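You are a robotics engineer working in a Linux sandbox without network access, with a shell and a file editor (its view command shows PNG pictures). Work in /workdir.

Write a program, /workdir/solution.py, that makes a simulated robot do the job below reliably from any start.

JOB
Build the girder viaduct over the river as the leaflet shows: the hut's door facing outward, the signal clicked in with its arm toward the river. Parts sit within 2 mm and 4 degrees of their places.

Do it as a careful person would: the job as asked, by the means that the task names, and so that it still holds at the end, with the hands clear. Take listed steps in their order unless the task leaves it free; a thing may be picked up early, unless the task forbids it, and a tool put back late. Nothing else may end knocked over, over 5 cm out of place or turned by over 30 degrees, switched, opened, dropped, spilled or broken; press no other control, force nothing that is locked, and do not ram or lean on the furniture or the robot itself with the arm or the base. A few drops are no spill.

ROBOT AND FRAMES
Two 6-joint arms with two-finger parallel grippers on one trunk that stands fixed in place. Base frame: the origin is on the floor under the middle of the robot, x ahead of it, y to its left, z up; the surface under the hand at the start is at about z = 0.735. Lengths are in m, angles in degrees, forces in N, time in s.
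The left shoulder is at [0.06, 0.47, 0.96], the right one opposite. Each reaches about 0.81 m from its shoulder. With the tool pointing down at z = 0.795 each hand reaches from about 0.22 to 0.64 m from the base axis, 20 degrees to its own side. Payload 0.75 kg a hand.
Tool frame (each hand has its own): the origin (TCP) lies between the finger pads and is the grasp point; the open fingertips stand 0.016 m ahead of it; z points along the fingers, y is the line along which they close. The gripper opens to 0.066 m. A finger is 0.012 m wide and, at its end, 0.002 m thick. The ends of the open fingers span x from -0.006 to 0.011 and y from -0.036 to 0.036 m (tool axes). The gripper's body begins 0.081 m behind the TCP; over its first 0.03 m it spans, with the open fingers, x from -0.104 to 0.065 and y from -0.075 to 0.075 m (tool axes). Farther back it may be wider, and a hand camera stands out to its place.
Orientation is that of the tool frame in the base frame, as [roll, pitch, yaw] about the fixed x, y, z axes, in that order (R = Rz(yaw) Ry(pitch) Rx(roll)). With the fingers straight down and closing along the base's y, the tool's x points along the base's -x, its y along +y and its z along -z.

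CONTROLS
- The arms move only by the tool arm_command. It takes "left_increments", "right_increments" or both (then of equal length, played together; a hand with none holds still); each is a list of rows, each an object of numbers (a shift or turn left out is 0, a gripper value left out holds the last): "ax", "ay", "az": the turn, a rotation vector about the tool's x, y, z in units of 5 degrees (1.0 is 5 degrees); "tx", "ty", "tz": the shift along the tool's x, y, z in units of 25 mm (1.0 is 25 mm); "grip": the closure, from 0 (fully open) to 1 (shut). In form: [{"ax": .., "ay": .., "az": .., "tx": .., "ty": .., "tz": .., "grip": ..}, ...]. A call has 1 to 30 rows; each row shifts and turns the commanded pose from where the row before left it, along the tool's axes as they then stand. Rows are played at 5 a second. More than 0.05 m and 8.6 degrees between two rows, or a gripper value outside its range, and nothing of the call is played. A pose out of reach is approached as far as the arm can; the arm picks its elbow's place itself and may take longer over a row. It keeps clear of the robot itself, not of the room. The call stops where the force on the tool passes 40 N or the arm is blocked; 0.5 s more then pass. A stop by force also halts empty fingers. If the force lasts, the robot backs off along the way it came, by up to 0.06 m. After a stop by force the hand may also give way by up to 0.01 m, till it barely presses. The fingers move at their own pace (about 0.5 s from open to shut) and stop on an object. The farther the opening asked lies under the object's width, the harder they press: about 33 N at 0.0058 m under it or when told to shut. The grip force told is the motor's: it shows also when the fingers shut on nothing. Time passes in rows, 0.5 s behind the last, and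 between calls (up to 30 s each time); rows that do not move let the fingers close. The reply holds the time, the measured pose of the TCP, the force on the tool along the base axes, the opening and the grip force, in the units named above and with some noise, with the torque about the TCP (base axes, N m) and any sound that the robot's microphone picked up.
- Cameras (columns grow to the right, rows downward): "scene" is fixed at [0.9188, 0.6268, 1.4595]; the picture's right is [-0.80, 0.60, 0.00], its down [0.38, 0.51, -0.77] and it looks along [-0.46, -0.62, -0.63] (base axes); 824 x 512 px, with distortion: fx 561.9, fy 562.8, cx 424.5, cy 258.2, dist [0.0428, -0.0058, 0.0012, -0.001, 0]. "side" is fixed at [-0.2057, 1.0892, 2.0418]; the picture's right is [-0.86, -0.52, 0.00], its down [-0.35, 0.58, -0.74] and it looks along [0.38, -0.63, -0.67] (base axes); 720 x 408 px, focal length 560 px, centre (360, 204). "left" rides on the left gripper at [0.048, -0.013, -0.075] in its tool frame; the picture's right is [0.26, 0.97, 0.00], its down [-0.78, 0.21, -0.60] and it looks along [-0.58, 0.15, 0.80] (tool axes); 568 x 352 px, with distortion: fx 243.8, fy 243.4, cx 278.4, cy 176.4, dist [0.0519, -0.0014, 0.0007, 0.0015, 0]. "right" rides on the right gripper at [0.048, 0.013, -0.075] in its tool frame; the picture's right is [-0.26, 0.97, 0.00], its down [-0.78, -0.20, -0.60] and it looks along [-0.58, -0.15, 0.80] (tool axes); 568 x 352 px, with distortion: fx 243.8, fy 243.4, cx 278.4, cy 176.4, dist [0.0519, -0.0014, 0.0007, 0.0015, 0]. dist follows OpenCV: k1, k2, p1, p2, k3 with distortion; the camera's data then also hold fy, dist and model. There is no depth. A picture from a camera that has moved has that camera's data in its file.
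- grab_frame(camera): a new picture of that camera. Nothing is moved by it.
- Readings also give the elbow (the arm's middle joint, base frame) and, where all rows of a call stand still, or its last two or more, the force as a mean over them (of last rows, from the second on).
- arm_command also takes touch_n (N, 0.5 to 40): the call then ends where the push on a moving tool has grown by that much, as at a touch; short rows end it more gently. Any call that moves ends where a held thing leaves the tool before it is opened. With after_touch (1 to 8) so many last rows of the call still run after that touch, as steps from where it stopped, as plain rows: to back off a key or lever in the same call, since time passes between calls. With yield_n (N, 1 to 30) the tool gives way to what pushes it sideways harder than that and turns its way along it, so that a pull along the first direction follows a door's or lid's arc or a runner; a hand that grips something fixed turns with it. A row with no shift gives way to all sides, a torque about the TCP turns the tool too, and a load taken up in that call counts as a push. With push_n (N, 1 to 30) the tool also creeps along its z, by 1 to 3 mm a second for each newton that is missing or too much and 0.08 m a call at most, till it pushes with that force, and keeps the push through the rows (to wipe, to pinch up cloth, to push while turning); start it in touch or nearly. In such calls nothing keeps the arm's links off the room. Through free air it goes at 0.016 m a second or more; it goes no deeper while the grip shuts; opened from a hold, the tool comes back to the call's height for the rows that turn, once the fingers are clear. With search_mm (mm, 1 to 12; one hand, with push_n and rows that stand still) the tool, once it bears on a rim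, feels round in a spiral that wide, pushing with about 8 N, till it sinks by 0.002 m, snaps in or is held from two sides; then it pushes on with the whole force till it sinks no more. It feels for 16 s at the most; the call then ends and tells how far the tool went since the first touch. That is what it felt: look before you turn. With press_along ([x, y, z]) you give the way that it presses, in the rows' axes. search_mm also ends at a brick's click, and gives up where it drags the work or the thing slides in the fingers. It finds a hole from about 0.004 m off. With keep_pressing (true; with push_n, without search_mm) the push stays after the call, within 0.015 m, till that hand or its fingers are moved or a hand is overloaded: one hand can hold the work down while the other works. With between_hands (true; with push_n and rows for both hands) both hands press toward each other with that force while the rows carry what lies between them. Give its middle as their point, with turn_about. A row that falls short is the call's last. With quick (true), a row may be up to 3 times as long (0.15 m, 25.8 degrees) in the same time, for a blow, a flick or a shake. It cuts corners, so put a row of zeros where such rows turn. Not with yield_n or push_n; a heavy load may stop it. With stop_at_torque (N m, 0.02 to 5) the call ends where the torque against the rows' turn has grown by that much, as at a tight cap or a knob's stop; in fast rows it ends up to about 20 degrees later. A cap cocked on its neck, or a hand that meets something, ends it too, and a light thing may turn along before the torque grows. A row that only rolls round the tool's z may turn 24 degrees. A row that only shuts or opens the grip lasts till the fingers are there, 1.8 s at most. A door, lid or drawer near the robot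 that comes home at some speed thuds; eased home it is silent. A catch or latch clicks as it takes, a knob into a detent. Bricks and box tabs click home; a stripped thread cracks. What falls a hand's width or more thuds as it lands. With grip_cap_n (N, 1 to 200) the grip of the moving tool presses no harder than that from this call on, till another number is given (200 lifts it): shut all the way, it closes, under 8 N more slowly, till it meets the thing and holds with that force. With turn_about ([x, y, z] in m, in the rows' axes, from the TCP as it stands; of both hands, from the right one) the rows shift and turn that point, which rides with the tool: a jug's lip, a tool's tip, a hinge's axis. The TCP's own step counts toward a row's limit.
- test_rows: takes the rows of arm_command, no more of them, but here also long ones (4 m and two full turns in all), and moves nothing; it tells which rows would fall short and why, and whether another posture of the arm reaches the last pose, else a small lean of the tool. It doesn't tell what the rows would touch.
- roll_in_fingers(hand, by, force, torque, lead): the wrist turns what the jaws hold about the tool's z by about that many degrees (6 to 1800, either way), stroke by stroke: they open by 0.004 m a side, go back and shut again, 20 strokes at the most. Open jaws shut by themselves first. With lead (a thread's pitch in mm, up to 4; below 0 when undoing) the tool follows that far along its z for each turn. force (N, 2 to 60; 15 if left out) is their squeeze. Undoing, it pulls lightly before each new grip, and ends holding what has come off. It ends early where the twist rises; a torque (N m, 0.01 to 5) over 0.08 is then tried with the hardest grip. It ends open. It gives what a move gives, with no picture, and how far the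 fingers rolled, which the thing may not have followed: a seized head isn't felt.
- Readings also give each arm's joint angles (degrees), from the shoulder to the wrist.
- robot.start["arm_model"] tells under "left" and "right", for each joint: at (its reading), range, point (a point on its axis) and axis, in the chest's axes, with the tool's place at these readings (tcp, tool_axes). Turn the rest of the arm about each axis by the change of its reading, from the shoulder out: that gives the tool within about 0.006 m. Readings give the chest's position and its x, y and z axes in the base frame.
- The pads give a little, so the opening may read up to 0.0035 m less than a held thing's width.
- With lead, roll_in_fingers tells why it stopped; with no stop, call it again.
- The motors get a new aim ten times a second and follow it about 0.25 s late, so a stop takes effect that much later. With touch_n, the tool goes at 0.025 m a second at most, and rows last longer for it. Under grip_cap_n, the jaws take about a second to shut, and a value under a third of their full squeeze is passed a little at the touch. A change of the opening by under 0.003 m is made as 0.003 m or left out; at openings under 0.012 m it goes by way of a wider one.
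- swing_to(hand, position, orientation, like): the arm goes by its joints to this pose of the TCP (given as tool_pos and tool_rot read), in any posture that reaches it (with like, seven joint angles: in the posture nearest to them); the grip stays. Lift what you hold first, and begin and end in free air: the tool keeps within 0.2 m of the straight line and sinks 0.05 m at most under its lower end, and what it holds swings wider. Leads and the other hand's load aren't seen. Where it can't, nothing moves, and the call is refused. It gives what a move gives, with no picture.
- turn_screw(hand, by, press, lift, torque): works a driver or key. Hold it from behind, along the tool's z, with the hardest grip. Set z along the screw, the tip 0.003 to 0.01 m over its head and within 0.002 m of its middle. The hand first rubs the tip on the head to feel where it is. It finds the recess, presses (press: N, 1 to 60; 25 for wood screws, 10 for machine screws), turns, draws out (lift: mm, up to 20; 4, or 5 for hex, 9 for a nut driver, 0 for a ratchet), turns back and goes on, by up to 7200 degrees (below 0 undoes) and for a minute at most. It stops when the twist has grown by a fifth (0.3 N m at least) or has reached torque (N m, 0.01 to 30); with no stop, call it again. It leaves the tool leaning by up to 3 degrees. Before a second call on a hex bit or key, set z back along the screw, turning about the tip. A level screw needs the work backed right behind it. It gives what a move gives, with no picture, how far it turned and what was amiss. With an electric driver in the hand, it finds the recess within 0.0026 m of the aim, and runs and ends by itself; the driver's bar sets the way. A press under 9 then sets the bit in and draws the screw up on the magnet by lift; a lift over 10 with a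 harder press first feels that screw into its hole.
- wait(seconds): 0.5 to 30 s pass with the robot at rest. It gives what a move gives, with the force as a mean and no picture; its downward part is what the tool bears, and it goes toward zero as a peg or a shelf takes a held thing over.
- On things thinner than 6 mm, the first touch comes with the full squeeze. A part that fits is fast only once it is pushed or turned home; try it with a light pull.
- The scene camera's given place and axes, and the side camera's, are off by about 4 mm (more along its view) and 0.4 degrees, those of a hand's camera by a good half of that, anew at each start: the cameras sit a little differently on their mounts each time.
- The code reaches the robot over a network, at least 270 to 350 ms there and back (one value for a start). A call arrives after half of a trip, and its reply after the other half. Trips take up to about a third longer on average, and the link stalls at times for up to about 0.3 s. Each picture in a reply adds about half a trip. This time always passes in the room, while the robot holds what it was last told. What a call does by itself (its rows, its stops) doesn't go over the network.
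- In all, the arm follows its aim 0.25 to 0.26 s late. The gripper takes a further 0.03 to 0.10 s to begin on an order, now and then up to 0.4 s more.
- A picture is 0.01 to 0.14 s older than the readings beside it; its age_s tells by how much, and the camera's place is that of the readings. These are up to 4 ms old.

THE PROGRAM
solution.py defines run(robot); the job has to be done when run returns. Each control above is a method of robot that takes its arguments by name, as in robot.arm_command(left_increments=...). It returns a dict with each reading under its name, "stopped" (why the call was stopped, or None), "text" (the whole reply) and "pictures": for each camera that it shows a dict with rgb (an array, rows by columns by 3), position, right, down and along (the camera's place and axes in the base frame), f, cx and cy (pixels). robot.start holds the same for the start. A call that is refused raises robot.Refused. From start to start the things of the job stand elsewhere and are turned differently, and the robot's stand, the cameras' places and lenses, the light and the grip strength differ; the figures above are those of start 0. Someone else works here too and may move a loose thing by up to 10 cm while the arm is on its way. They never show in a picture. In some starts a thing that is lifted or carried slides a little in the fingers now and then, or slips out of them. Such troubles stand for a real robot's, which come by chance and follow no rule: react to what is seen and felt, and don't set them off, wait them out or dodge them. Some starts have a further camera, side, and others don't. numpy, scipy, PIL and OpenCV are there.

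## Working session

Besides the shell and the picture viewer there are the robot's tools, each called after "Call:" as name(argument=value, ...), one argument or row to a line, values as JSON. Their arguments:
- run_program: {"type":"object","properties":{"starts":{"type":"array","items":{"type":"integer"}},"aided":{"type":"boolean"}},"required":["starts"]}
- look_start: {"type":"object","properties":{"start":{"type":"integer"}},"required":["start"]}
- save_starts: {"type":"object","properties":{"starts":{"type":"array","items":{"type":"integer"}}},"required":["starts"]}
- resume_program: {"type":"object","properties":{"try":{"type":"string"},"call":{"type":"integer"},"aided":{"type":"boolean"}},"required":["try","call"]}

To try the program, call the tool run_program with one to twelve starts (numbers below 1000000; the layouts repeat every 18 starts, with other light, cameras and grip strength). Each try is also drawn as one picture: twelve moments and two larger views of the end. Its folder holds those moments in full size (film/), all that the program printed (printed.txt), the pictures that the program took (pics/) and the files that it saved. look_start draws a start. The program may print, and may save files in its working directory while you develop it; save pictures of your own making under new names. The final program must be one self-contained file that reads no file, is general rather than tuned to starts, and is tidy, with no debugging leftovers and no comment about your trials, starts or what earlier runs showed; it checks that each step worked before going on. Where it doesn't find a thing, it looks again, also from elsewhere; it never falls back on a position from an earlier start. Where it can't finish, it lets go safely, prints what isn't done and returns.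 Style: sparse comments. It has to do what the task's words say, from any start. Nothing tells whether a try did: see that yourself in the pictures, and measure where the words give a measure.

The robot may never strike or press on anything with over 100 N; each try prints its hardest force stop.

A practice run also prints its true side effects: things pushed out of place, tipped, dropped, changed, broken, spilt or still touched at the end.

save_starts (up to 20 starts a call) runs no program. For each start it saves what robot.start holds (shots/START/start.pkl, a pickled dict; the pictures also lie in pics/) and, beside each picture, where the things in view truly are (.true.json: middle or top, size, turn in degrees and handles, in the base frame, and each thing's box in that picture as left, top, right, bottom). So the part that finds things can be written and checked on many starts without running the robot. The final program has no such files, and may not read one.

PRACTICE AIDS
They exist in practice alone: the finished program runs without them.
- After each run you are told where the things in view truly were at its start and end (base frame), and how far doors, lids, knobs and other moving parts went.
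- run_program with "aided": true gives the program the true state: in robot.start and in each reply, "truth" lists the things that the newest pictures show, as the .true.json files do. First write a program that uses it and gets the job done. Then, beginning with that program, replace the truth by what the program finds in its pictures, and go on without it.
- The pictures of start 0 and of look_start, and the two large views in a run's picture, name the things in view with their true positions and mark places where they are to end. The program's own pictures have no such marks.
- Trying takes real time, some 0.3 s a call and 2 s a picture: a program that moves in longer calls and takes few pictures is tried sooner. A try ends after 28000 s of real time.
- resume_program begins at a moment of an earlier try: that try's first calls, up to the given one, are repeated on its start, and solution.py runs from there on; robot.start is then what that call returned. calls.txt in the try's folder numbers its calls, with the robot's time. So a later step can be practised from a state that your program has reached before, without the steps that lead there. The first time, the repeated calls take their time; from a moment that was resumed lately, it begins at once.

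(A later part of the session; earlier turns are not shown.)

View /workdir/dev/a.png

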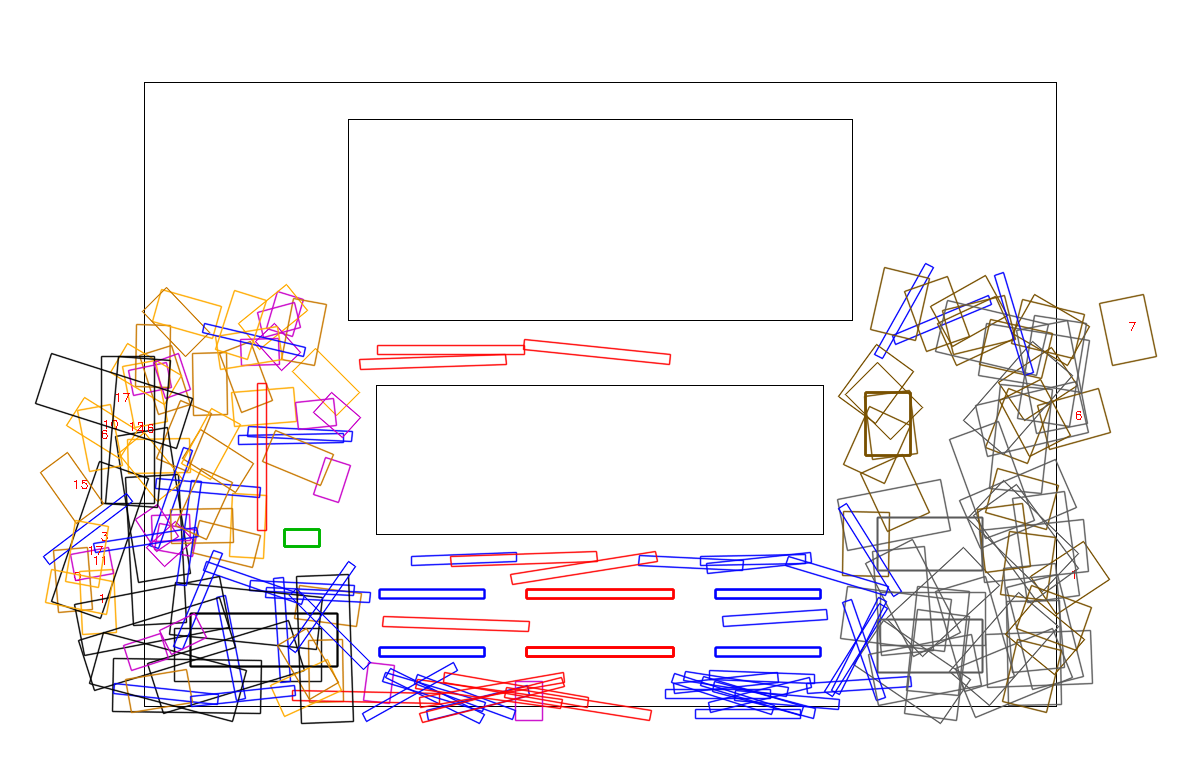

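```bash
cd /workdir; wc -l src/*.py dev/*.py; cat src/a_math.py src/b_tones.py src/c_solids.py
```

```text
   89 src/a_math.py
   23 src/b_tones.py
  144 src/c_solids.py
  139 src/d_parts.py
  190 src/e_view.py
   98 src/f_arm.py
  211 src/g_world.py
   91 dev/ba.py
   58 dev/cad.py
   15 dev/kin.py
   22 dev/lib.py
  104 dev/mini.py
   10 dev/mont.py
   18 dev/ortho.py
   63 dev/sfm.py
   19 dev/show.py
 1294 total
"""Builds the girder viaduct. Lengths are in mm and angles in radians, unless a name says otherwise."""
import itertools

import cv2
import numpy as np
from scipy.spatial.transform import Rotation

DEG = np.pi / 180
UP = np.array([0.0, 0.0, 1.0])
HANDS = ("left", "right")


# ---------------------------------------------------------------- rigid motions

def unit(v):
    return v / (np.linalg.norm(v, axis=-1, keepdims=True) + 1e-12)


def rot(axis, angle):
    """Rotation matrices about the x (0), y (1) or z (2) axis."""
    angle = np.asarray(angle, float)
    R = np.zeros(angle.shape + (3, 3))
    i, j = (axis + 1) % 3, (axis + 2) % 3
    R[..., axis, axis] = 1
    R[..., i, i] = R[..., j, j] = np.cos(angle)
    R[..., j, i] = np.sin(angle)
    R[..., i, j] = -R[..., j, i]
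    return R


def expm(w):
    return Rotation.from_rotvec(w).as_matrix()


def logm(R):
    return Rotation.from_matrix(R).as_rotvec()


def frame(R=None, p=(0, 0, 0)):
    R = np.eye(3) if R is None else np.asarray(R)
    p = np.asarray(p, float)
    T = np.zeros(np.broadcast_shapes(R.shape[:-2], p.shape[:-1]) + (4, 4))
    T[..., :3, :3], T[..., :3, 3], T[..., 3, 3] = R, p, 1
    return T


def inv(T):
    R = np.swapaxes(T[..., :3, :3], -1, -2)
    return frame(R, -(R @ T[..., :3, 3:])[..., 0])


def apply(T, points):
    return points @ np.swapaxes(T[..., :3, :3], -1, -2) + T[..., None, :3, 3]


def shifted(T, d):
    T = T.copy()
    T[..., :3, 3] += d
    return T


def nudged(T, d):
    """T shifted by d[:3] and turned about its own origin by d[3:], both in the outer frame."""
    return frame(expm(d[3:]) @ T[:3, :3], T[:3, 3] + d[:3])


def offset(A, B):
    """The d for which nudged(A, d) is B."""
    return np.r_[B[:3, 3] - A[:3, 3], logm(B[:3, :3] @ A[:3, :3].T)]


def carry(r):
    """Turns a nudge at one point into the same motion at a point r further on."""
    A = np.eye(6)
    A[:3, 3:] = np.cross(np.eye(3), r).T
    return A


def twice(R):
    return np.kron(np.eye(2), R)


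def spread(mm, deg):
    return np.diag(np.r_[np.broadcast_to(mm, 3), np.broadcast_to(deg, 3) * DEG] ** 2)


def squared(R):
    u, _, v = np.linalg.svd(R)
    return u @ v


# ---------------------------------------------------------------- materials

COLOURS = {  # as they look from above, beside a mat of this grey
    "mat": (128, 133, 140), "wood": (140, 110, 77), "card": (200, 198, 188), "grass": (118, 138, 77),
    "bush": (93, 121, 74), "water": (75, 114, 125), "plaster": (204, 201, 193), "mud": (66, 59, 56),
    "stone": (150, 143, 118), "cap": (180, 175, 158), "red": (175, 84, 66), "blue": (108, 124, 137),
    "ballast": (104, 102, 98), "sleeper": (64, 54, 50), "rail": (150, 145, 135), "iron": (62, 66, 70),
    "black": (42, 41, 40), "brick": (150, 86, 68), "slate": (70, 74, 75), "door": (72, 104, 78),
    "white": (220, 218, 214), "finger": (62, 62, 62),
}
MATERIALS = list(COLOURS)
SIDE_SHADE = -0.7


def tone_of(rgb):
    """Log brightness, redness and blueness: differences of these hardly depend on the light."""
    r, g, b = np.moveaxis(np.log(np.maximum(rgb, 0) + np.float32(10)), -1, 0)
    return np.stack([0.3 * r + 0.5 * g + 0.2 * b, r - g, b - g], -1)


TONES = tone_of(np.array(list(COLOURS.values()), float))


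# ---------------------------------------------------------------- solid models

CORNERS = np.array(list(itertools.product((0, 1), repeat=3)))
FACES = np.array([(0, 1, 3, 2), (4, 6, 7, 5), (0, 4, 5, 1), (2, 3, 7, 6), (0, 2, 6, 4), (1, 5, 7, 3)])
EDGES = np.array([(a, a | bit) for bit in (4, 2, 1) for a in range(8) if not a & bit])


def box(x, y, z):
    """Corners of a box; a plain number stands for a width centred on 0."""
    spans = [sorted(s) if np.ndim(s) else (-s / 2, s / 2) for s in (x, y, z)]
    return np.array([[spans[k][c[k]] for k in range(3)] for c in CORNERS], float)


def loft(x0, y0, z0, x1, y1, z1):
    """A solid between two level rectangles."""
    v = box(x0, y0, (z0, z0))
    v[1::2] = box(x1, y1, (z1, z1))[1::2]
    return v


def about(centre, width):
    return centre - width / 2, centre + width / 2


def planes_of(solids):
    quads = solids[:, FACES]
    n = unit(np.cross(quads[:, :, 2] - quads[:, :, 0], quads[:, :, 3] - quads[:, :, 1]))
    middle = quads.mean(2)
    n *= np.sign(((middle - solids.mean(1)[:, None]) * n).sum(-1))[..., None]
    return n, (n * middle).sum(-1)


class Model:
    """A union of six-faced convex solids, each given as (corners, material[, has edges worth tracking])."""

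    def __init__(self, pieces, step=1.5):
        self.solids = np.array([p[0] for p in pieces])
        self.material = np.array([MATERIALS.index(p[1]) for p in pieces])
        self.normals, self.offsets = planes_of(self.solids)
        self.low, self.high = self.solids.min((0, 1)), self.solids.max((0, 1))
        self.middle = (self.low + self.high) / 2
        self.radius = np.linalg.norm(self.high - self.middle)
        self.step = step
        self.sample_edges([len(p) < 3 or p[2] for p in pieces])
        self.sample_faces()

    def inside(self, points):
        """The material at each point, or -1."""
        out = np.full(len(points), -1)
        for n, d, m in zip(self.normals, self.offsets, self.material):
            out[(points @ n.T < d).all(1)] = m
        return out

    def sample_edges(self, tracked):
        rows = []
        for s in np.nonzero(tracked)[0]:
            for a, b in EDGES:
                length = np.linalg.norm(self.solids[s, a] - self.solids[s, b])
                count = int(length / self.step) if length > 2.4 else 0
                rows += [(s, a, b, (k + 0.5) / count, k, min(k + 0.5, count - k - 0.5) * length / count)
                         for k in range(count)]
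        rows = np.array(rows, float).reshape(-1, 6)
        s, a, b = rows[:, :3].astype(int).T
        A, B = self.solids[s, a], self.solids[s, b]
        points, along = A + (B - A) * rows[:, 3:4], unit(B - A)
        u = unit(np.cross(along, np.eye(3)[np.abs(along).argmin(1)]))
        turn = (np.arange(24) + 0.5) * np.pi / 12
        ring = u[:, None] * np.cos(turn)[:, None] + np.cross(along, u)[:, None] * np.sin(turn)[:, None]
        around = self.inside((points[:, None] + 0.1 * ring).reshape(-1, 3)).reshape(-1, 24)
        filled = (around >= 0).sum(1)
        mixed = np.where(around < 0, 99, around).min(1) != around.max(1)
        keep = (filled > 0) & (filled < 24) & (mixed | (np.abs(filled - 12) > 1))
        key = np.round(points / (0.6 * self.step)) @ (1, 1e3, 1e6) + np.abs(along).argmax(1) / 4
        keep = np.nonzero(keep)[0]
        keep = np.sort(keep[np.unique(key[keep], return_index=True)[1]])
        self.source = rows[keep]
        self.points, self.along = points[keep], along[keep]
        self.rank, self.to_end = rows[keep, 4].astype(int), rows[keep, 5]
        self.line = np.unique(rows[keep, :3] @ (64, 8, 1), return_inverse=True)[1]

    def sample_faces(self):
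        rng = np.random.default_rng(0)
        quads = self.solids[:, FACES].reshape(-1, 4, 3)
        area = np.linalg.norm(np.cross(quads[:, 2] - quads[:, 0], quads[:, 3] - quads[:, 1]), axis=1)
        face = rng.choice(len(quads), 2500, p=area / area.sum())
        q, (a, b) = quads[face], rng.random((2, 2500, 1))
        points = (q[:, 0] * (1 - a) + q[:, 1] * a) * (1 - b) + (q[:, 3] * (1 - a) + q[:, 2] * a) * b
        normal = self.normals.reshape(-1, 3)[face]
        outer = np.nonzero(self.inside(points + 0.1 * normal) < 0)[0][:900]
        self.skin, self.skin_normal = points[outer], normal[outer]
        self.skin_material = self.material[face[outer] // 6]


class Stage:
    """Posed models as one camera sees them; casts rays through pixels."""

    def __init__(self, view, posed):
        self.view = view
        world = inv(view.pose)
        solids, normals, offsets, owner, material = [], [], [], [], []
        for k, (model, T) in enumerate(posed):
            T = world @ T
            solids.append(apply(T, model.solids))
            normals.append(model.normals @ T[:3, :3].T)
            offsets.append(model.offsets + normals[-1] @ T[:3, 3])
            owner.append(np.full(len(model.solids), k))
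            material.append(model.material)
        solids = np.concatenate(solids)
        z = solids[..., 2:]
        near = z.min((1, 2)) < 1
        xy = solids[..., :2] / np.maximum(z, 1e-3)
        low, high = xy.min(1), xy.max(1)
        low[near], high[near] = -9, 9
        keep = (z.max((1, 2)) > 1) & (low < 1.5).all(1) & (high > -1.5).all(1)
        self.low, self.high = low[keep].astype(np.float32), high[keep].astype(np.float32)
        self.normals = np.concatenate(normals)[keep].astype(np.float32)
        self.offsets = np.concatenate(offsets)[keep].astype(np.float32)
        self.owner = np.r_[np.concatenate(owner)[keep], -1]
        self.material = np.r_[np.concatenate(material)[keep], -1]

    def cast(self, pixels):
        """For each pixel the depth, the solid and the face that it shows (solid -1: none)."""
        rays = self.view.rays(pixels).astype(np.float32)
        x, y = rays[:, :1], rays[:, 1:2]
        i, s = np.nonzero((x >= self.low[:, 0]) & (x <= self.high[:, 0]) & (y >= self.low[:, 1]) & (y <= self.high[:, 1]))
        slope = np.einsum("nfk,nk->nf", self.normals[s], rays[i]) + np.float32(1e-9)
        t = self.offsets[s] / slope
        entry = np.where(slope < 0, t, -1e9)
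        face = entry.argmax(1)
        entry = entry[np.arange(len(s)), face]
        hit = np.nonzero((entry < np.where(slope > 0, t, 1e9).min(1)) & (entry > 1))[0]
        hit = hit[np.argsort(-entry[hit])]
        depth, solid, side = np.full(len(rays), 1e5), np.full(len(rays), -1), np.zeros(len(rays), int)
        depth[i[hit]], solid[i[hit]], side[i[hit]] = entry[hit], s[hit], face[hit]
        return depth, solid, side

    def tones(self, solid, side):
        """The expected tone of these faces, lit from above; zero where nothing is modelled."""
        tone = TONES[self.material[solid]].copy()
        if len(self.normals):
            tone[:, 0] += SIDE_SHADE * (1 - np.maximum(self.normals[solid, side] @ self.view.pose[2, :3], 0))
        return tone * (solid >= 0)[:, None]
```

```bash
cd /workdir; cat src/d_parts.py src/e_view.py src/f_arm.py
```

```text
# ---------------------------------------------------------------- the kit

MAT, TABLE = 744.0, 735.0
SIDES = (-1, 1)
GAUGE = 14  # girders, slots and pin holes lie this far from the middle line
POCKETS = {  # middle, rim height and size, in the river scene's frame
    "hut": ((-158, -47, 36), (30.5, 20.5)), "near abutment": ((-158, 0, 36), (38.5, 52.5)),
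    "tall pier": ((-62, 0, 10), (22.5, 46.5)), "low pier": ((62, 0, 26), (22.5, 46.5)),
    "signal": ((158, -47, 36), (14.5, 14.5)), "far abutment": ((158, 0, 36), (38.5, 52.5)),
}
POCKET_DEPTH = 6


def river_scene():
    profile = [(-186, 36), (-128, 36), (-92, 10), (14, 10), (42, 26), (90, 26), (128, 36), (186, 36)]
    pieces = [(box(372, 124, (0, 4)), "black")]
    for (x0, z0), (x1, z1) in zip(profile, profile[1:]):
        skin, y = "water" if z0 == z1 == 10 else "grass", -62
        for (u, v, _), (length, width) in POCKETS.values():
            if x0 < u < x1:
                xs, ys = about(u, length), about(v, width)
                pieces += [(box((x0, x1), (y, ys[0]), (4, z0)), skin), (box((x0, xs[0]), ys, (4, z0)), skin),
                           (box((xs[1], x1), ys, (4, z0)), skin),
                           (box(xs, ys, (3, z0 - POCKET_DEPTH + 0.1)), "mud" if skin == "water" else "plaster")]
                y = ys[1]
        rest = box((x0, x1), (y, 62), (4, z0))
        rest[5::2, 2] = z1
        pieces.append((rest, skin))
    for x, y, z, r in ((-166, 52, 36, 6.5), (-112, 50, 24, 6), (-120, -47, 30, 5), (30, -50, 19, 5.5),
                       (108, 52, 31, 7), (150, 50, 36, 6.5)):
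        pieces.append((loft(about(x, 2.2 * r), about(y, 2.2 * r), z - 3, about(x, 1.3 * r), about(y, 1.3 * r), z + 1.5 * r),
                       "bush", False))
    return pieces


def rim(x, y, length, width, height):
    return [piece for s in SIDES for piece in (
        (box(about(x, length + 7), about(y + s * (width / 2 + 1.75), 3.5), (0, height)), "wood"),
        (box(about(x + s * (length / 2 + 1.75), 3.5), about(y, width), (0, height)), "wood"))]


def baseboard():
    """The mat with its holders and cleats, in the river scene's frame."""
    pieces = [(box(760, (-205, 315), (TABLE - MAT, -1)), "wood"), (box(752, (-201, 311), (-1, 0)), "mat")]
    for x, length in ((-140, 87), (0, 122), (140, 87)):
        pieces += rim(x, -160, length + 2.4, 10.4, 4) + rim(x, -112, length + 2.4, 10.4, 4)
    for s in SIDES:
        pieces += [(box(224, about(s * 66.5, 8), (0, 5)), "wood"), (box(about(s * 190.5, 8), 68, (0, 5)), "wood")]
    return pieces + rim(-240, -65, 16.4, 16.4, 6)


def leaflet():
    return [(loft(420, (116, 119), 0, 420, (281, 284), 246), "card")]


def pier(height):
    seat = height - 6
    pieces = [(box(21.8, 45.8, (0, 9)), "stone"), (loft(20.6, 44.6, 9, 18.4, 42.4, seat - 5), "stone"),
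              (box(28, 52, (seat - 5, seat)), "cap"), (box(28, 19, (seat, height)), "cap")]
    for s in SIDES:
        pieces += [(box(28, (s * 18.5, s * 26), (seat, height)), "cap"),
                   (box(1.2, about(s * GAUGE, 9), (seat, height - 1)), "cap")]
    return pieces


def abutment():
    """Its step faces along x."""
    pieces = [(box(38, 52, (0, 40)), "stone"), (box((-19, 7), 52, (40, 66)), "stone"), (box((7, 19), 19, (40, 46)), "stone")]
    for s in SIDES:
        pieces += [(box((7, 19), (s * 18.5, s * 26), (40, 46)), "stone"), (box((-19, 7), (s * 21, s * 26), (66, 72)), "cap"),
                   (box(about(4 * s - 6, 3), 30, (66, 67.3)), "sleeper"),
                   (box((-19, 7), about(s * 8.75, 1), (67.3, 69.5)), "rail", False)]
    return pieces


def girder(length, paint):
    return [(box(length, 8, (0, 20)), paint), (box(2.8, 2.8, (20, 26)), paint)]


def deck(length, sleepers):
    pieces = [(box(length, 40, (0, 6)), "ballast")]
    for s in SIDES:
        pieces += [(box(length, (s * 20, s * 22), (0, 12)), "iron"), (box(4.8, about(s * GAUGE, 4.8), (-0.05, 6.05)), "black"),
                   (box(length, about(s * 8.75, 1), (7.2, 9.5)), "rail", False)]
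    return pieces + [(box(about(8.0 * (k - (sleepers - 1) / 2), 3), 30, (6, 7.2)), "sleeper") for k in range(sleepers)]


def hut():
    """Its door faces along -y."""
    return [(box(30, 20, (0, 30)), "brick"), (loft(32, 22, 30, 32, 0.05, 38), "slate"),
            (box(about(10, 4), about(3, 4), (33, 43)), "brick"), (box((-11, -2), (-10.3, -10), (6, 27.5)), "door"),
            (box((2.7, 12.3), (-10.3, -10), (15, 26.4)), "white"), (box((3.9, 11.1), (-10.4, -10), (16.2, 25.2)), "slate", False)]


def signal():
    """Its arm points along -x."""
    return [(box(14, 14, (0, 21.4)), "black"), (box(4.5, 4.5, (21.4, 104)), "white"), (box(3.5, 3.5, (104, 108)), "black", False),
            (box((-22, 7), (-3.4, -2.2), (96, 102)), "red")]


def finger(side):
    """One finger of a shut gripper, in the tool's frame."""
    def section(z):
        t = (16 - z) / 58
        return -1.6 - 21.6 * t, 8.4 + 11.6 * t, (side * 6.24 * t, side * (3.5 + 17 * t))

    tip, fork, waist, root = (section(z) for z in (16, -6, -42, -54))
    solids = [loft(fork[:2], fork[2], -6, tip[:2], tip[2], 16),
              loft((waist[0], -13.7), waist[2], -42, (fork[0], 3.1), fork[2], -6),
              loft((10, waist[1]), waist[2], -42, (3.1, fork[1]), fork[2], -6),
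              loft((root[0], -19), root[2], -54, (waist[0], -13.7), waist[2], -42),
              loft((15, 29), (side * 6, side * 25), -50, (10, 21.5), (side * 5.5, side * 21.5), -41),
              box((19, 29), (side * 6.5, side * 25.5), (-58, -50)), box((-28, 22), (side * 7, side * 26), (-81, -54))]
    return [(solid, "finger", k < 3) for k, solid in enumerate(solids)]


def palm(side):
    """The gripper behind its fingers, in the tool's frame: rail, motor, camera and camera bracket."""
    return [(solid, "finger", False) for solid in (
        box((-28, 22), 152, (-105, -81)), box((-26, 26), 50, (-222, -105)),
        box((43, 66), about(-13 * side, 24), (-97, -69)), loft((-98, -26), 46, -150, (-105, -66), 46, -94))]


def link(length, thickness):
    return Model([(box((-25, length + 25), thickness, thickness), "finger", False)])


MODELS = {kind: Model(pieces) for kind, pieces in {
    "river scene": river_scene(), "tall pier": pier(72), "low pier": pier(56), "abutment": abutment(),
    "long girder": girder(122, "red"), "short girder": girder(87, "blue"), "long deck": deck(123, 14),
    "short deck": deck(87, 10), "hut": hut(), "signal": signal()}.items()}
MODELS.update(board=Model(baseboard(), 3), leaflet=Model(leaflet(), 5))
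KIT = {"tall pier": 1, "low pier": 1, "abutment": 2, "long girder": 2, "short girder": 4, "long deck": 1,
       "short deck": 2, "hut": 1, "signal": 1}
FINGERS = {s: Model(finger(s)) for s in SIDES}
PALMS = {"left": Model(palm(1)), "right": Model(palm(-1))}
UPPER_ARM, FOREARM = link(306, 70), link(300, 56)


# ---------------------------------------------------------------- pictures and edges

BINS = 8
CHANNELS = np.array([[0.3, 0.5, 0.2], [0.9, -0.9, 0.0], [-0.3, -0.3, 0.6]], np.float32)


def given_pose(picture):
    return frame(squared(np.c_[picture["right"], picture["down"], picture["along"]]),
                 np.array(picture["position"]) * 1000)


class View:
    """An undistorted picture with the pose of its camera."""

    def __init__(self, picture, pose=None):
        rgb = np.asarray(picture["rgb"])
        self.pose = given_pose(picture) if pose is None else pose
        self.f = picture["f"]
        self.centre = np.array([picture["cx"], picture["cy"]]) - 0.5
        self.size = np.array(rgb.shape[1::-1])
        given = np.array([[self.f, 0, self.centre[0]], [0, picture.get("fy", self.f), self.centre[1]], [0, 0, 1]])
        ideal = given.copy()
        ideal[1, 1] = self.f
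        u, v = cv2.initUndistortRectifyMap(given, np.array(picture.get("dist", np.zeros(5)), float), None, ideal,
                                           tuple(map(int, self.size)), cv2.CV_32FC1)
        self.rgb = cv2.remap(rgb.astype(np.float32), u, v, cv2.INTER_CUBIC, borderMode=cv2.BORDER_REPLICATE)
        self.valid = (u > 3) & (u < self.size[0] - 4) & (v > 4) & (v < self.size[1] - 4)
        self.distances, self.maps = None, {}

    def rays(self, pixels):
        return np.c_[(pixels - self.centre) / self.f, np.ones(len(pixels))]

    def project(self, points):
        local = (points - self.pose[:3, 3]) @ self.pose[:3, :3]
        depth = local[..., 2]
        return local[..., :2] / np.maximum(depth, 1e-3)[..., None] * self.f + self.centre, depth

    def index(self, pixels):
        """Rows and columns of these pixels, kept within the picture."""
        return (np.clip(pixels[..., 1] + 0.5, 0, self.size[1] - 1).astype(int),
                np.clip(pixels[..., 0] + 0.5, 0, self.size[0] - 1).astype(int))

    def shows(self, pixels):
        return self.valid[self.index(pixels)]

    def colours(self, pixels):
        flat = pixels.reshape(len(pixels), -1, 2).astype(np.float32)
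        return cv2.remap(self.rgb, flat, None, cv2.INTER_LINEAR,
                         borderMode=cv2.BORDER_REPLICATE).reshape(pixels.shape[:-1] + (3,))

    def edge_map(self, width):
        """For each direction, how near each pixel is to an edge, less what clutter gives by chance."""
        if self.distances is None:
            smooth = cv2.GaussianBlur(self.rgb, (0, 0), 0.7) @ CHANNELS.T
            gain = 110 / (cv2.GaussianBlur(smooth[..., 0], (0, 0), 2) + 25)[..., None]
            gx, gy = (cv2.Sobel(smooth, cv2.CV_32F, *d) * gain for d in ((1, 0), (0, 1)))
            angle = 0.5 * np.arctan2(2 * (gx * gy).sum(2), (gx * gx - gy * gy).sum(2))
            size = np.sqrt((gx * gx + gy * gy).sum(2))
            edge = cv2.Canny((size * np.cos(angle)).astype(np.int16), (size * np.sin(angle)).astype(np.int16),
                             20, 42, L2gradient=True) > 0
            edge &= self.valid
            turn = angle / np.pi * BINS
            self.distances = np.array([cv2.distanceTransform(
                (~(edge & (np.abs((turn - k + BINS / 2) % BINS - BINS / 2) < 0.95))).astype(np.uint8), cv2.DIST_L2, 3)
                for k in range(BINS)]).clip(0, 60)
        if width not in self.maps:
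            near = np.exp(self.distances ** 2 * np.float32(-0.5 / width ** 2))
            span = int(6 * width + 9)
            self.maps[width] = np.array([m - 0.7 * cv2.blur(m, (span, span)) for m in near]) * self.valid
        return self.maps[width]


class Edges:
    """The points on a posed model's edges that a view should show."""

    def __init__(self, stage, model, T, gap=3.5):
        view = self.view = stage.view
        X = apply(T, model.points)
        pixel, depth = view.project(X)
        tangent = view.project(X + 0.05 * model.along @ T[:3, :3].T)[0] - pixel
        scale = np.linalg.norm(tangent, axis=1) / 0.05 + 1e-6
        stride = np.ceil(gap / (scale * model.step)).astype(int)
        k = np.nonzero((depth > 20) & view.shows(pixel) & (model.rank % stride == stride // 2)
                       & (model.to_end * scale > 1.2))[0]
        normal = unit(tangent[k] @ [[0, 1], [-1, 0]])
        taps = pixel[k] + np.array([0, -0.9, 0.9, -2.4, 2.4])[:, None, None] * normal
        hit, solid, side = stage.cast(taps.reshape(-1, 2))
        hit, tones = hit.reshape(5, -1), stage.tones(solid, side).reshape(5, -1, 3)
        known = solid.reshape(5, -1) >= 0
        clear = (hit[0] > depth[k] - 0.4) & (hit[1:].min(0) > depth[k] * 0.955 - 2)
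        clean = (np.abs(tones[1] - tones[3]).max(1) < 0.03) & (np.abs(tones[2] - tones[4]).max(1) < 0.03)
        face = np.where(solid >= 0, solid * 6 + side, -1).reshape(5, -1)
        crease = (face[1] != face[2])
        ok = clear & crease
        k = self.index = k[ok]
        self.points, self.pixel, self.normal, self.depth = X[k], pixel[k], normal[ok], depth[k]
        self.line = model.line[k]
        self.step = (tones[2] - tones[1])[ok]
        self.known = (known[1] & known[2])[ok]
        self.clean = clean[ok]
        self.contrast = np.where(self.known, np.clip(np.linalg.norm(self.step * (1, 2, 2), axis=1) / 0.3, 0.3, 1), 0.7)
        self.bin = np.round(np.arctan2(self.normal[:, 1], self.normal[:, 0]) / np.pi * BINS).astype(int) % BINS
        slope = np.c_[self.normal, -(self.normal * (self.pixel - view.centre)).sum(1) / view.f]
        pull = slope * (view.f / self.depth)[:, None] @ view.pose[:3, :3].T
        self.jacobian = np.c_[pull, np.cross(self.points - T[:3, 3], pull)]

    def __len__(self):
        return len(self.index)

    def measure(self, reach):
        """Finds up to three likely edges across each point: their offsets in pixels, and their credit."""
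        self.found, self.credit = np.zeros((2, len(self), 3))
        if not len(self):
            return self
        s = np.arange(-reach - 2, reach + 2.1, 0.5)
        across = self.pixel[:, None] + s[:, None] * self.normal[:, None]
        tangent = self.normal[:, None] @ [[0, 1], [-1, 0]]
        profile = sum(self.view.colours(across + a * tangent) for a in (-1.2, 0, 1.2)) / 3
        slope = (profile[:, 3:-1] + 0.7 * profile[:, 4:] - profile[:, 1:-3] - 0.7 * profile[:, :-4]) @ CHANNELS.T
        size = np.linalg.norm(slope, axis=2)
        before, at, after = size[:, 1:-3], size[:, 2:-2], size[:, 3:-1]
        where = s[4:-4] + 0.25 * (before - after) / np.minimum(before + after - 2 * at, -1e-6)
        tone = tone_of(profile)
        step = tone[:, 7:-1] - tone[:, 1:-7]
        strength = (at / (profile[:, 4:-4].mean(2) + 25) / 0.07) ** 2
        wanted = 0.8 * self.step[:, None]
        slack = np.array([0.25, 0.06, 0.07]) + 0.45 * np.abs(wanted) + 0.1 * np.abs(step[..., :1])
        agree = np.where(self.known[:, None], np.exp(-0.3 * (((step - wanted) / slack) ** 2).sum(2)), 0.6)
        credit = (at >= before) * (at > after) * strength / (1 + strength) * (0.08 + 0.92 * agree)
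        credit *= self.view.shows(across[:, 4:-4])
        best = np.argsort(-credit, 1)[:, :3]
        self.credit = np.take_along_axis(credit, best, 1)
        self.found = np.take_along_axis(where, best, 1) * (self.credit > 0)
        return self

    def match(self, shift, width):
        """Weight and mean offset of the found edges, given how far each point is thought to have moved."""
        odds = self.credit * np.exp(-0.5 * ((self.found - shift[:, None]) / width) ** 2)
        total = odds.sum(1)
        return total / (total + 0.15), (odds * self.found).sum(1) / (total + 1e-12)

    def information(self, shift, width):
        """Weights for a least-squares fit; the points of one edge share their errors."""
        weight, target = self.match(shift, width)
        count = np.bincount(self.line, weight, 1)[self.line]
        shared = 0.12 ** 2 + (0.08 * self.view.f / self.depth) ** 2 + np.where(self.clean, 0, 0.3 ** 2)
        return weight / (0.3 * width ** 2 + 0.05 + 0.5 * count * shared), target

    def support(self, shift=None, width=0.8):
        """The share of the expected edges that is there."""
        weight = self.match(np.zeros(len(self)) if shift is None else shift, width)[0]
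        return weight @ self.contrast / (self.contrast.sum() + 2)


def sweep(groups, origin, cov, rng, count=700):
    """Random search for the nudge about origin that best lays edge points on the pictures' edges."""
    root = np.linalg.cholesky(cov + 1e-12 * np.eye(6))
    sets, wander = [], []
    for e in groups:
        if len(e):
            k = rng.permutation(len(e))[:max(8, int(330 * len(e) / sum(map(len, groups))))]
            arm = e.points[k] - origin
            moved = e.points[k] + 0.01 * (root.T[:, None, :3] + np.cross(root.T[:, None, 3:], arm))
            slope = ((e.view.project(moved)[0] - e.pixel[k]) / 0.01).reshape(6, -1).astype(np.float32)
            sets.append((e, k, slope))
            wander.append(slope)
    wander = np.concatenate(wander, 1)
    metric = 2 * wander @ wander.T / wander.shape[1]
    mass = sum(e.contrast[k].sum() for e, k, _ in sets)
    tries = rng.standard_normal((3 * count, 6)) * 1.2
    tries[0] = 0
    widths = [w for w in (6, 6, 3, 3) if np.trace(metric) > 1.5 * w * w] + [1.5, 1.5, 1.5]
    for n, width in enumerate(widths):
        score = -0.002 * (tries ** 2).sum(1)
        for e, k, slope in sets:
            rows, cols = e.view.index(e.pixel[k].astype(np.float32) + (tries.astype(np.float32) @ slope).reshape(len(tries), -1, 2))
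            score += e.view.edge_map(width)[e.bin[k], rows, cols] @ e.contrast[k] / mass
        order = np.argsort(-score)[:250]
        peaks = [order[0]]
        for i in order:
            d = tries[peaks] - tries[i]
            if len(peaks) < 14 and np.einsum("ni,ij,nj->n", d, metric, d).min() > (0.9 * width) ** 2:
                peaks.append(i)
        if n == len(widths) - 1:
            return tries[peaks] @ root.T, score[peaks]
        jitter = np.linalg.cholesky(np.linalg.inv(1.5 * np.eye(6) + metric / (0.55 * width) ** 2))
        parents = np.array(peaks)[(rng.random(count) ** 2 * len(peaks)).astype(int)]
        tries = np.r_[tries[peaks], tries[parents] + rng.standard_normal((count, 6)) @ jitter.T * rng.uniform(0.3, 1.2, (count, 1))]


# ---------------------------------------------------------------- arms

ELBOW, FORE, REACH = np.array([60.0, 0.0, 300.0]), 300.0, 199.7  # shoulder to elbow, to wrist, to the TCP
UPPER = np.linalg.norm(ELBOW)
KINK = np.arctan2(ELBOW[0], ELBOW[2])
LOWEST = np.array([-100, -60, 14, -150, 15, -171]) * DEG  # clear of the stops and of the singular postures
HIGHEST = np.array([100, 68.5, 172, 150, 122, 171]) * DEG
OPEN = 66.0
TIP = 16.0


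def chain(q):
    """Frames of the upper arm, the forearm, the wrist and the tool, seen from the shoulder."""
    upper = rot(2, q[..., 0]) @ rot(1, q[..., 1])
    fore = upper @ rot(1, q[..., 2] - np.pi / 2)
    wrist = fore @ rot(0, q[..., 3])
    tool = wrist @ rot(1, q[..., 4]) @ rot(0, q[..., 5]) @ rot(1, np.pi / 2)
    elbow = upper @ ELBOW
    centre = elbow + FORE * fore[..., 0]
    return (frame(upper @ rot(1, KINK - np.pi / 2)), frame(fore, elbow), frame(wrist, centre),
            frame(tool, centre + REACH * tool[..., 2]))


def forward(q):
    return chain(q)[3]


def inverse(T):
    """Joint angles for tool poses seen from the shoulder; beyond its reach the elbow comes out straight."""
    w = T[..., :3, 3] - REACH * T[..., :3, 2]
    d = np.clip(np.linalg.norm(w, axis=-1), 20, UPPER + FORE - 1e-6)
    waist = np.arctan2(w[..., 1], w[..., 0])
    lean = np.arctan2(np.hypot(w[..., 0], w[..., 1]), w[..., 2])
    shoulder = lean - np.arccos((UPPER ** 2 + d * d - FORE ** 2) / (2 * UPPER * d)) - KINK
    elbow = np.pi + KINK - np.arccos((UPPER ** 2 + FORE ** 2 - d * d) / (2 * UPPER * FORE))
    M = np.swapaxes(rot(2, waist) @ rot(1, shoulder + elbow - np.pi / 2), -1, -2) @ T[..., :3, :3] @ rot(1, -np.pi / 2)
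    return np.stack([waist, shoulder, elbow, np.arctan2(M[..., 1, 0], -M[..., 2, 0]),
                     np.arccos(np.clip(M[..., 0, 0], -1, 1)), np.arctan2(M[..., 0, 1], M[..., 0, 2])], -1)


def leeway(q):
    """How far the joints are from the ends of their useful ranges; the elbow counts from 12 degrees short of straight."""
    low = np.maximum(LOWEST, [-9, -9, KINK + 12 * DEG, -9, -9, -9])
    return np.minimum(q - low, HIGHEST - q).min(-1)


class Rigid:
    """An estimated pose: in the base frame, or in the tool frame of the arm that carries it."""

    def __init__(self, local=None, arm=None):
        self.local, self.arm, self.slot = local, arm, None

    @property
    def pose(self):
        return self.arm.pose() @ self.local if self.arm else self.local


class Arm:
    """What an arm's motors read, what they were told, and how the true arm differs from that."""

    def __init__(self, hand, start):
        self.hand = hand
        self.shoulder = 1000 * (np.array(start["chest position"]) + start["arm_model"][hand]["point"][1])
        self.base = Rigid(frame(None, self.shoulder))
        self.bias, self.slack = np.zeros((2, 6))
        self.slot = self.held = None
        self.read(start)
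        self.aim = self.joints
        told = inv(shifted(forward(self.joints), self.shoulder))
        self.camera = Rigid(told @ given_pose(start["pictures"][hand]), self)

    def read(self, reply):
        R = Rotation.from_euler("xyz", reply[self.hand + "_tool_rot"], degrees=True).as_matrix()
        self.joints = inverse(frame(R, 1000 * np.array(reply[self.hand + "_tool_pos"]) - self.shoulder))
        self.width = 1000 * reply[self.hand + "_width"]
        self.force = np.array(reply[self.hand + "_contact_force"])

    def frames(self, q=None):
        return [self.base.local @ T for T in chain((self.joints if q is None else q) + self.bias + self.slack)]

    def pose(self, q=None):
        return self.frames(q)[3]

    def solve(self, T):
        return inverse(inv(self.base.local) @ T) - self.bias - self.slack

    def jacobian(self):
        upper, fore, wrist, tool = self.frames()
        axes = np.array([self.base.local[:3, 2], upper[:3, 1], fore[:3, 1], fore[:3, 0], wrist[:3, 1], tool[:3, 2]])
        pivots = np.array([T[:3, 3] for T in (upper, upper, fore, wrist, wrist, wrist)])
        return np.r_[np.cross(axes, tool[:3, 3] - pivots).T, axes.T]

    def solids(self, own_view=False):
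        upper, fore, _, tool = self.frames()
        posed = [(FINGERS[s], tool @ frame(None, (0, s * self.width / 2, 0))) for s in SIDES]
        return posed if own_view else posed + [(PALMS[self.hand], tool), (FOREARM, fore), (UPPER_ARM, upper)]
```

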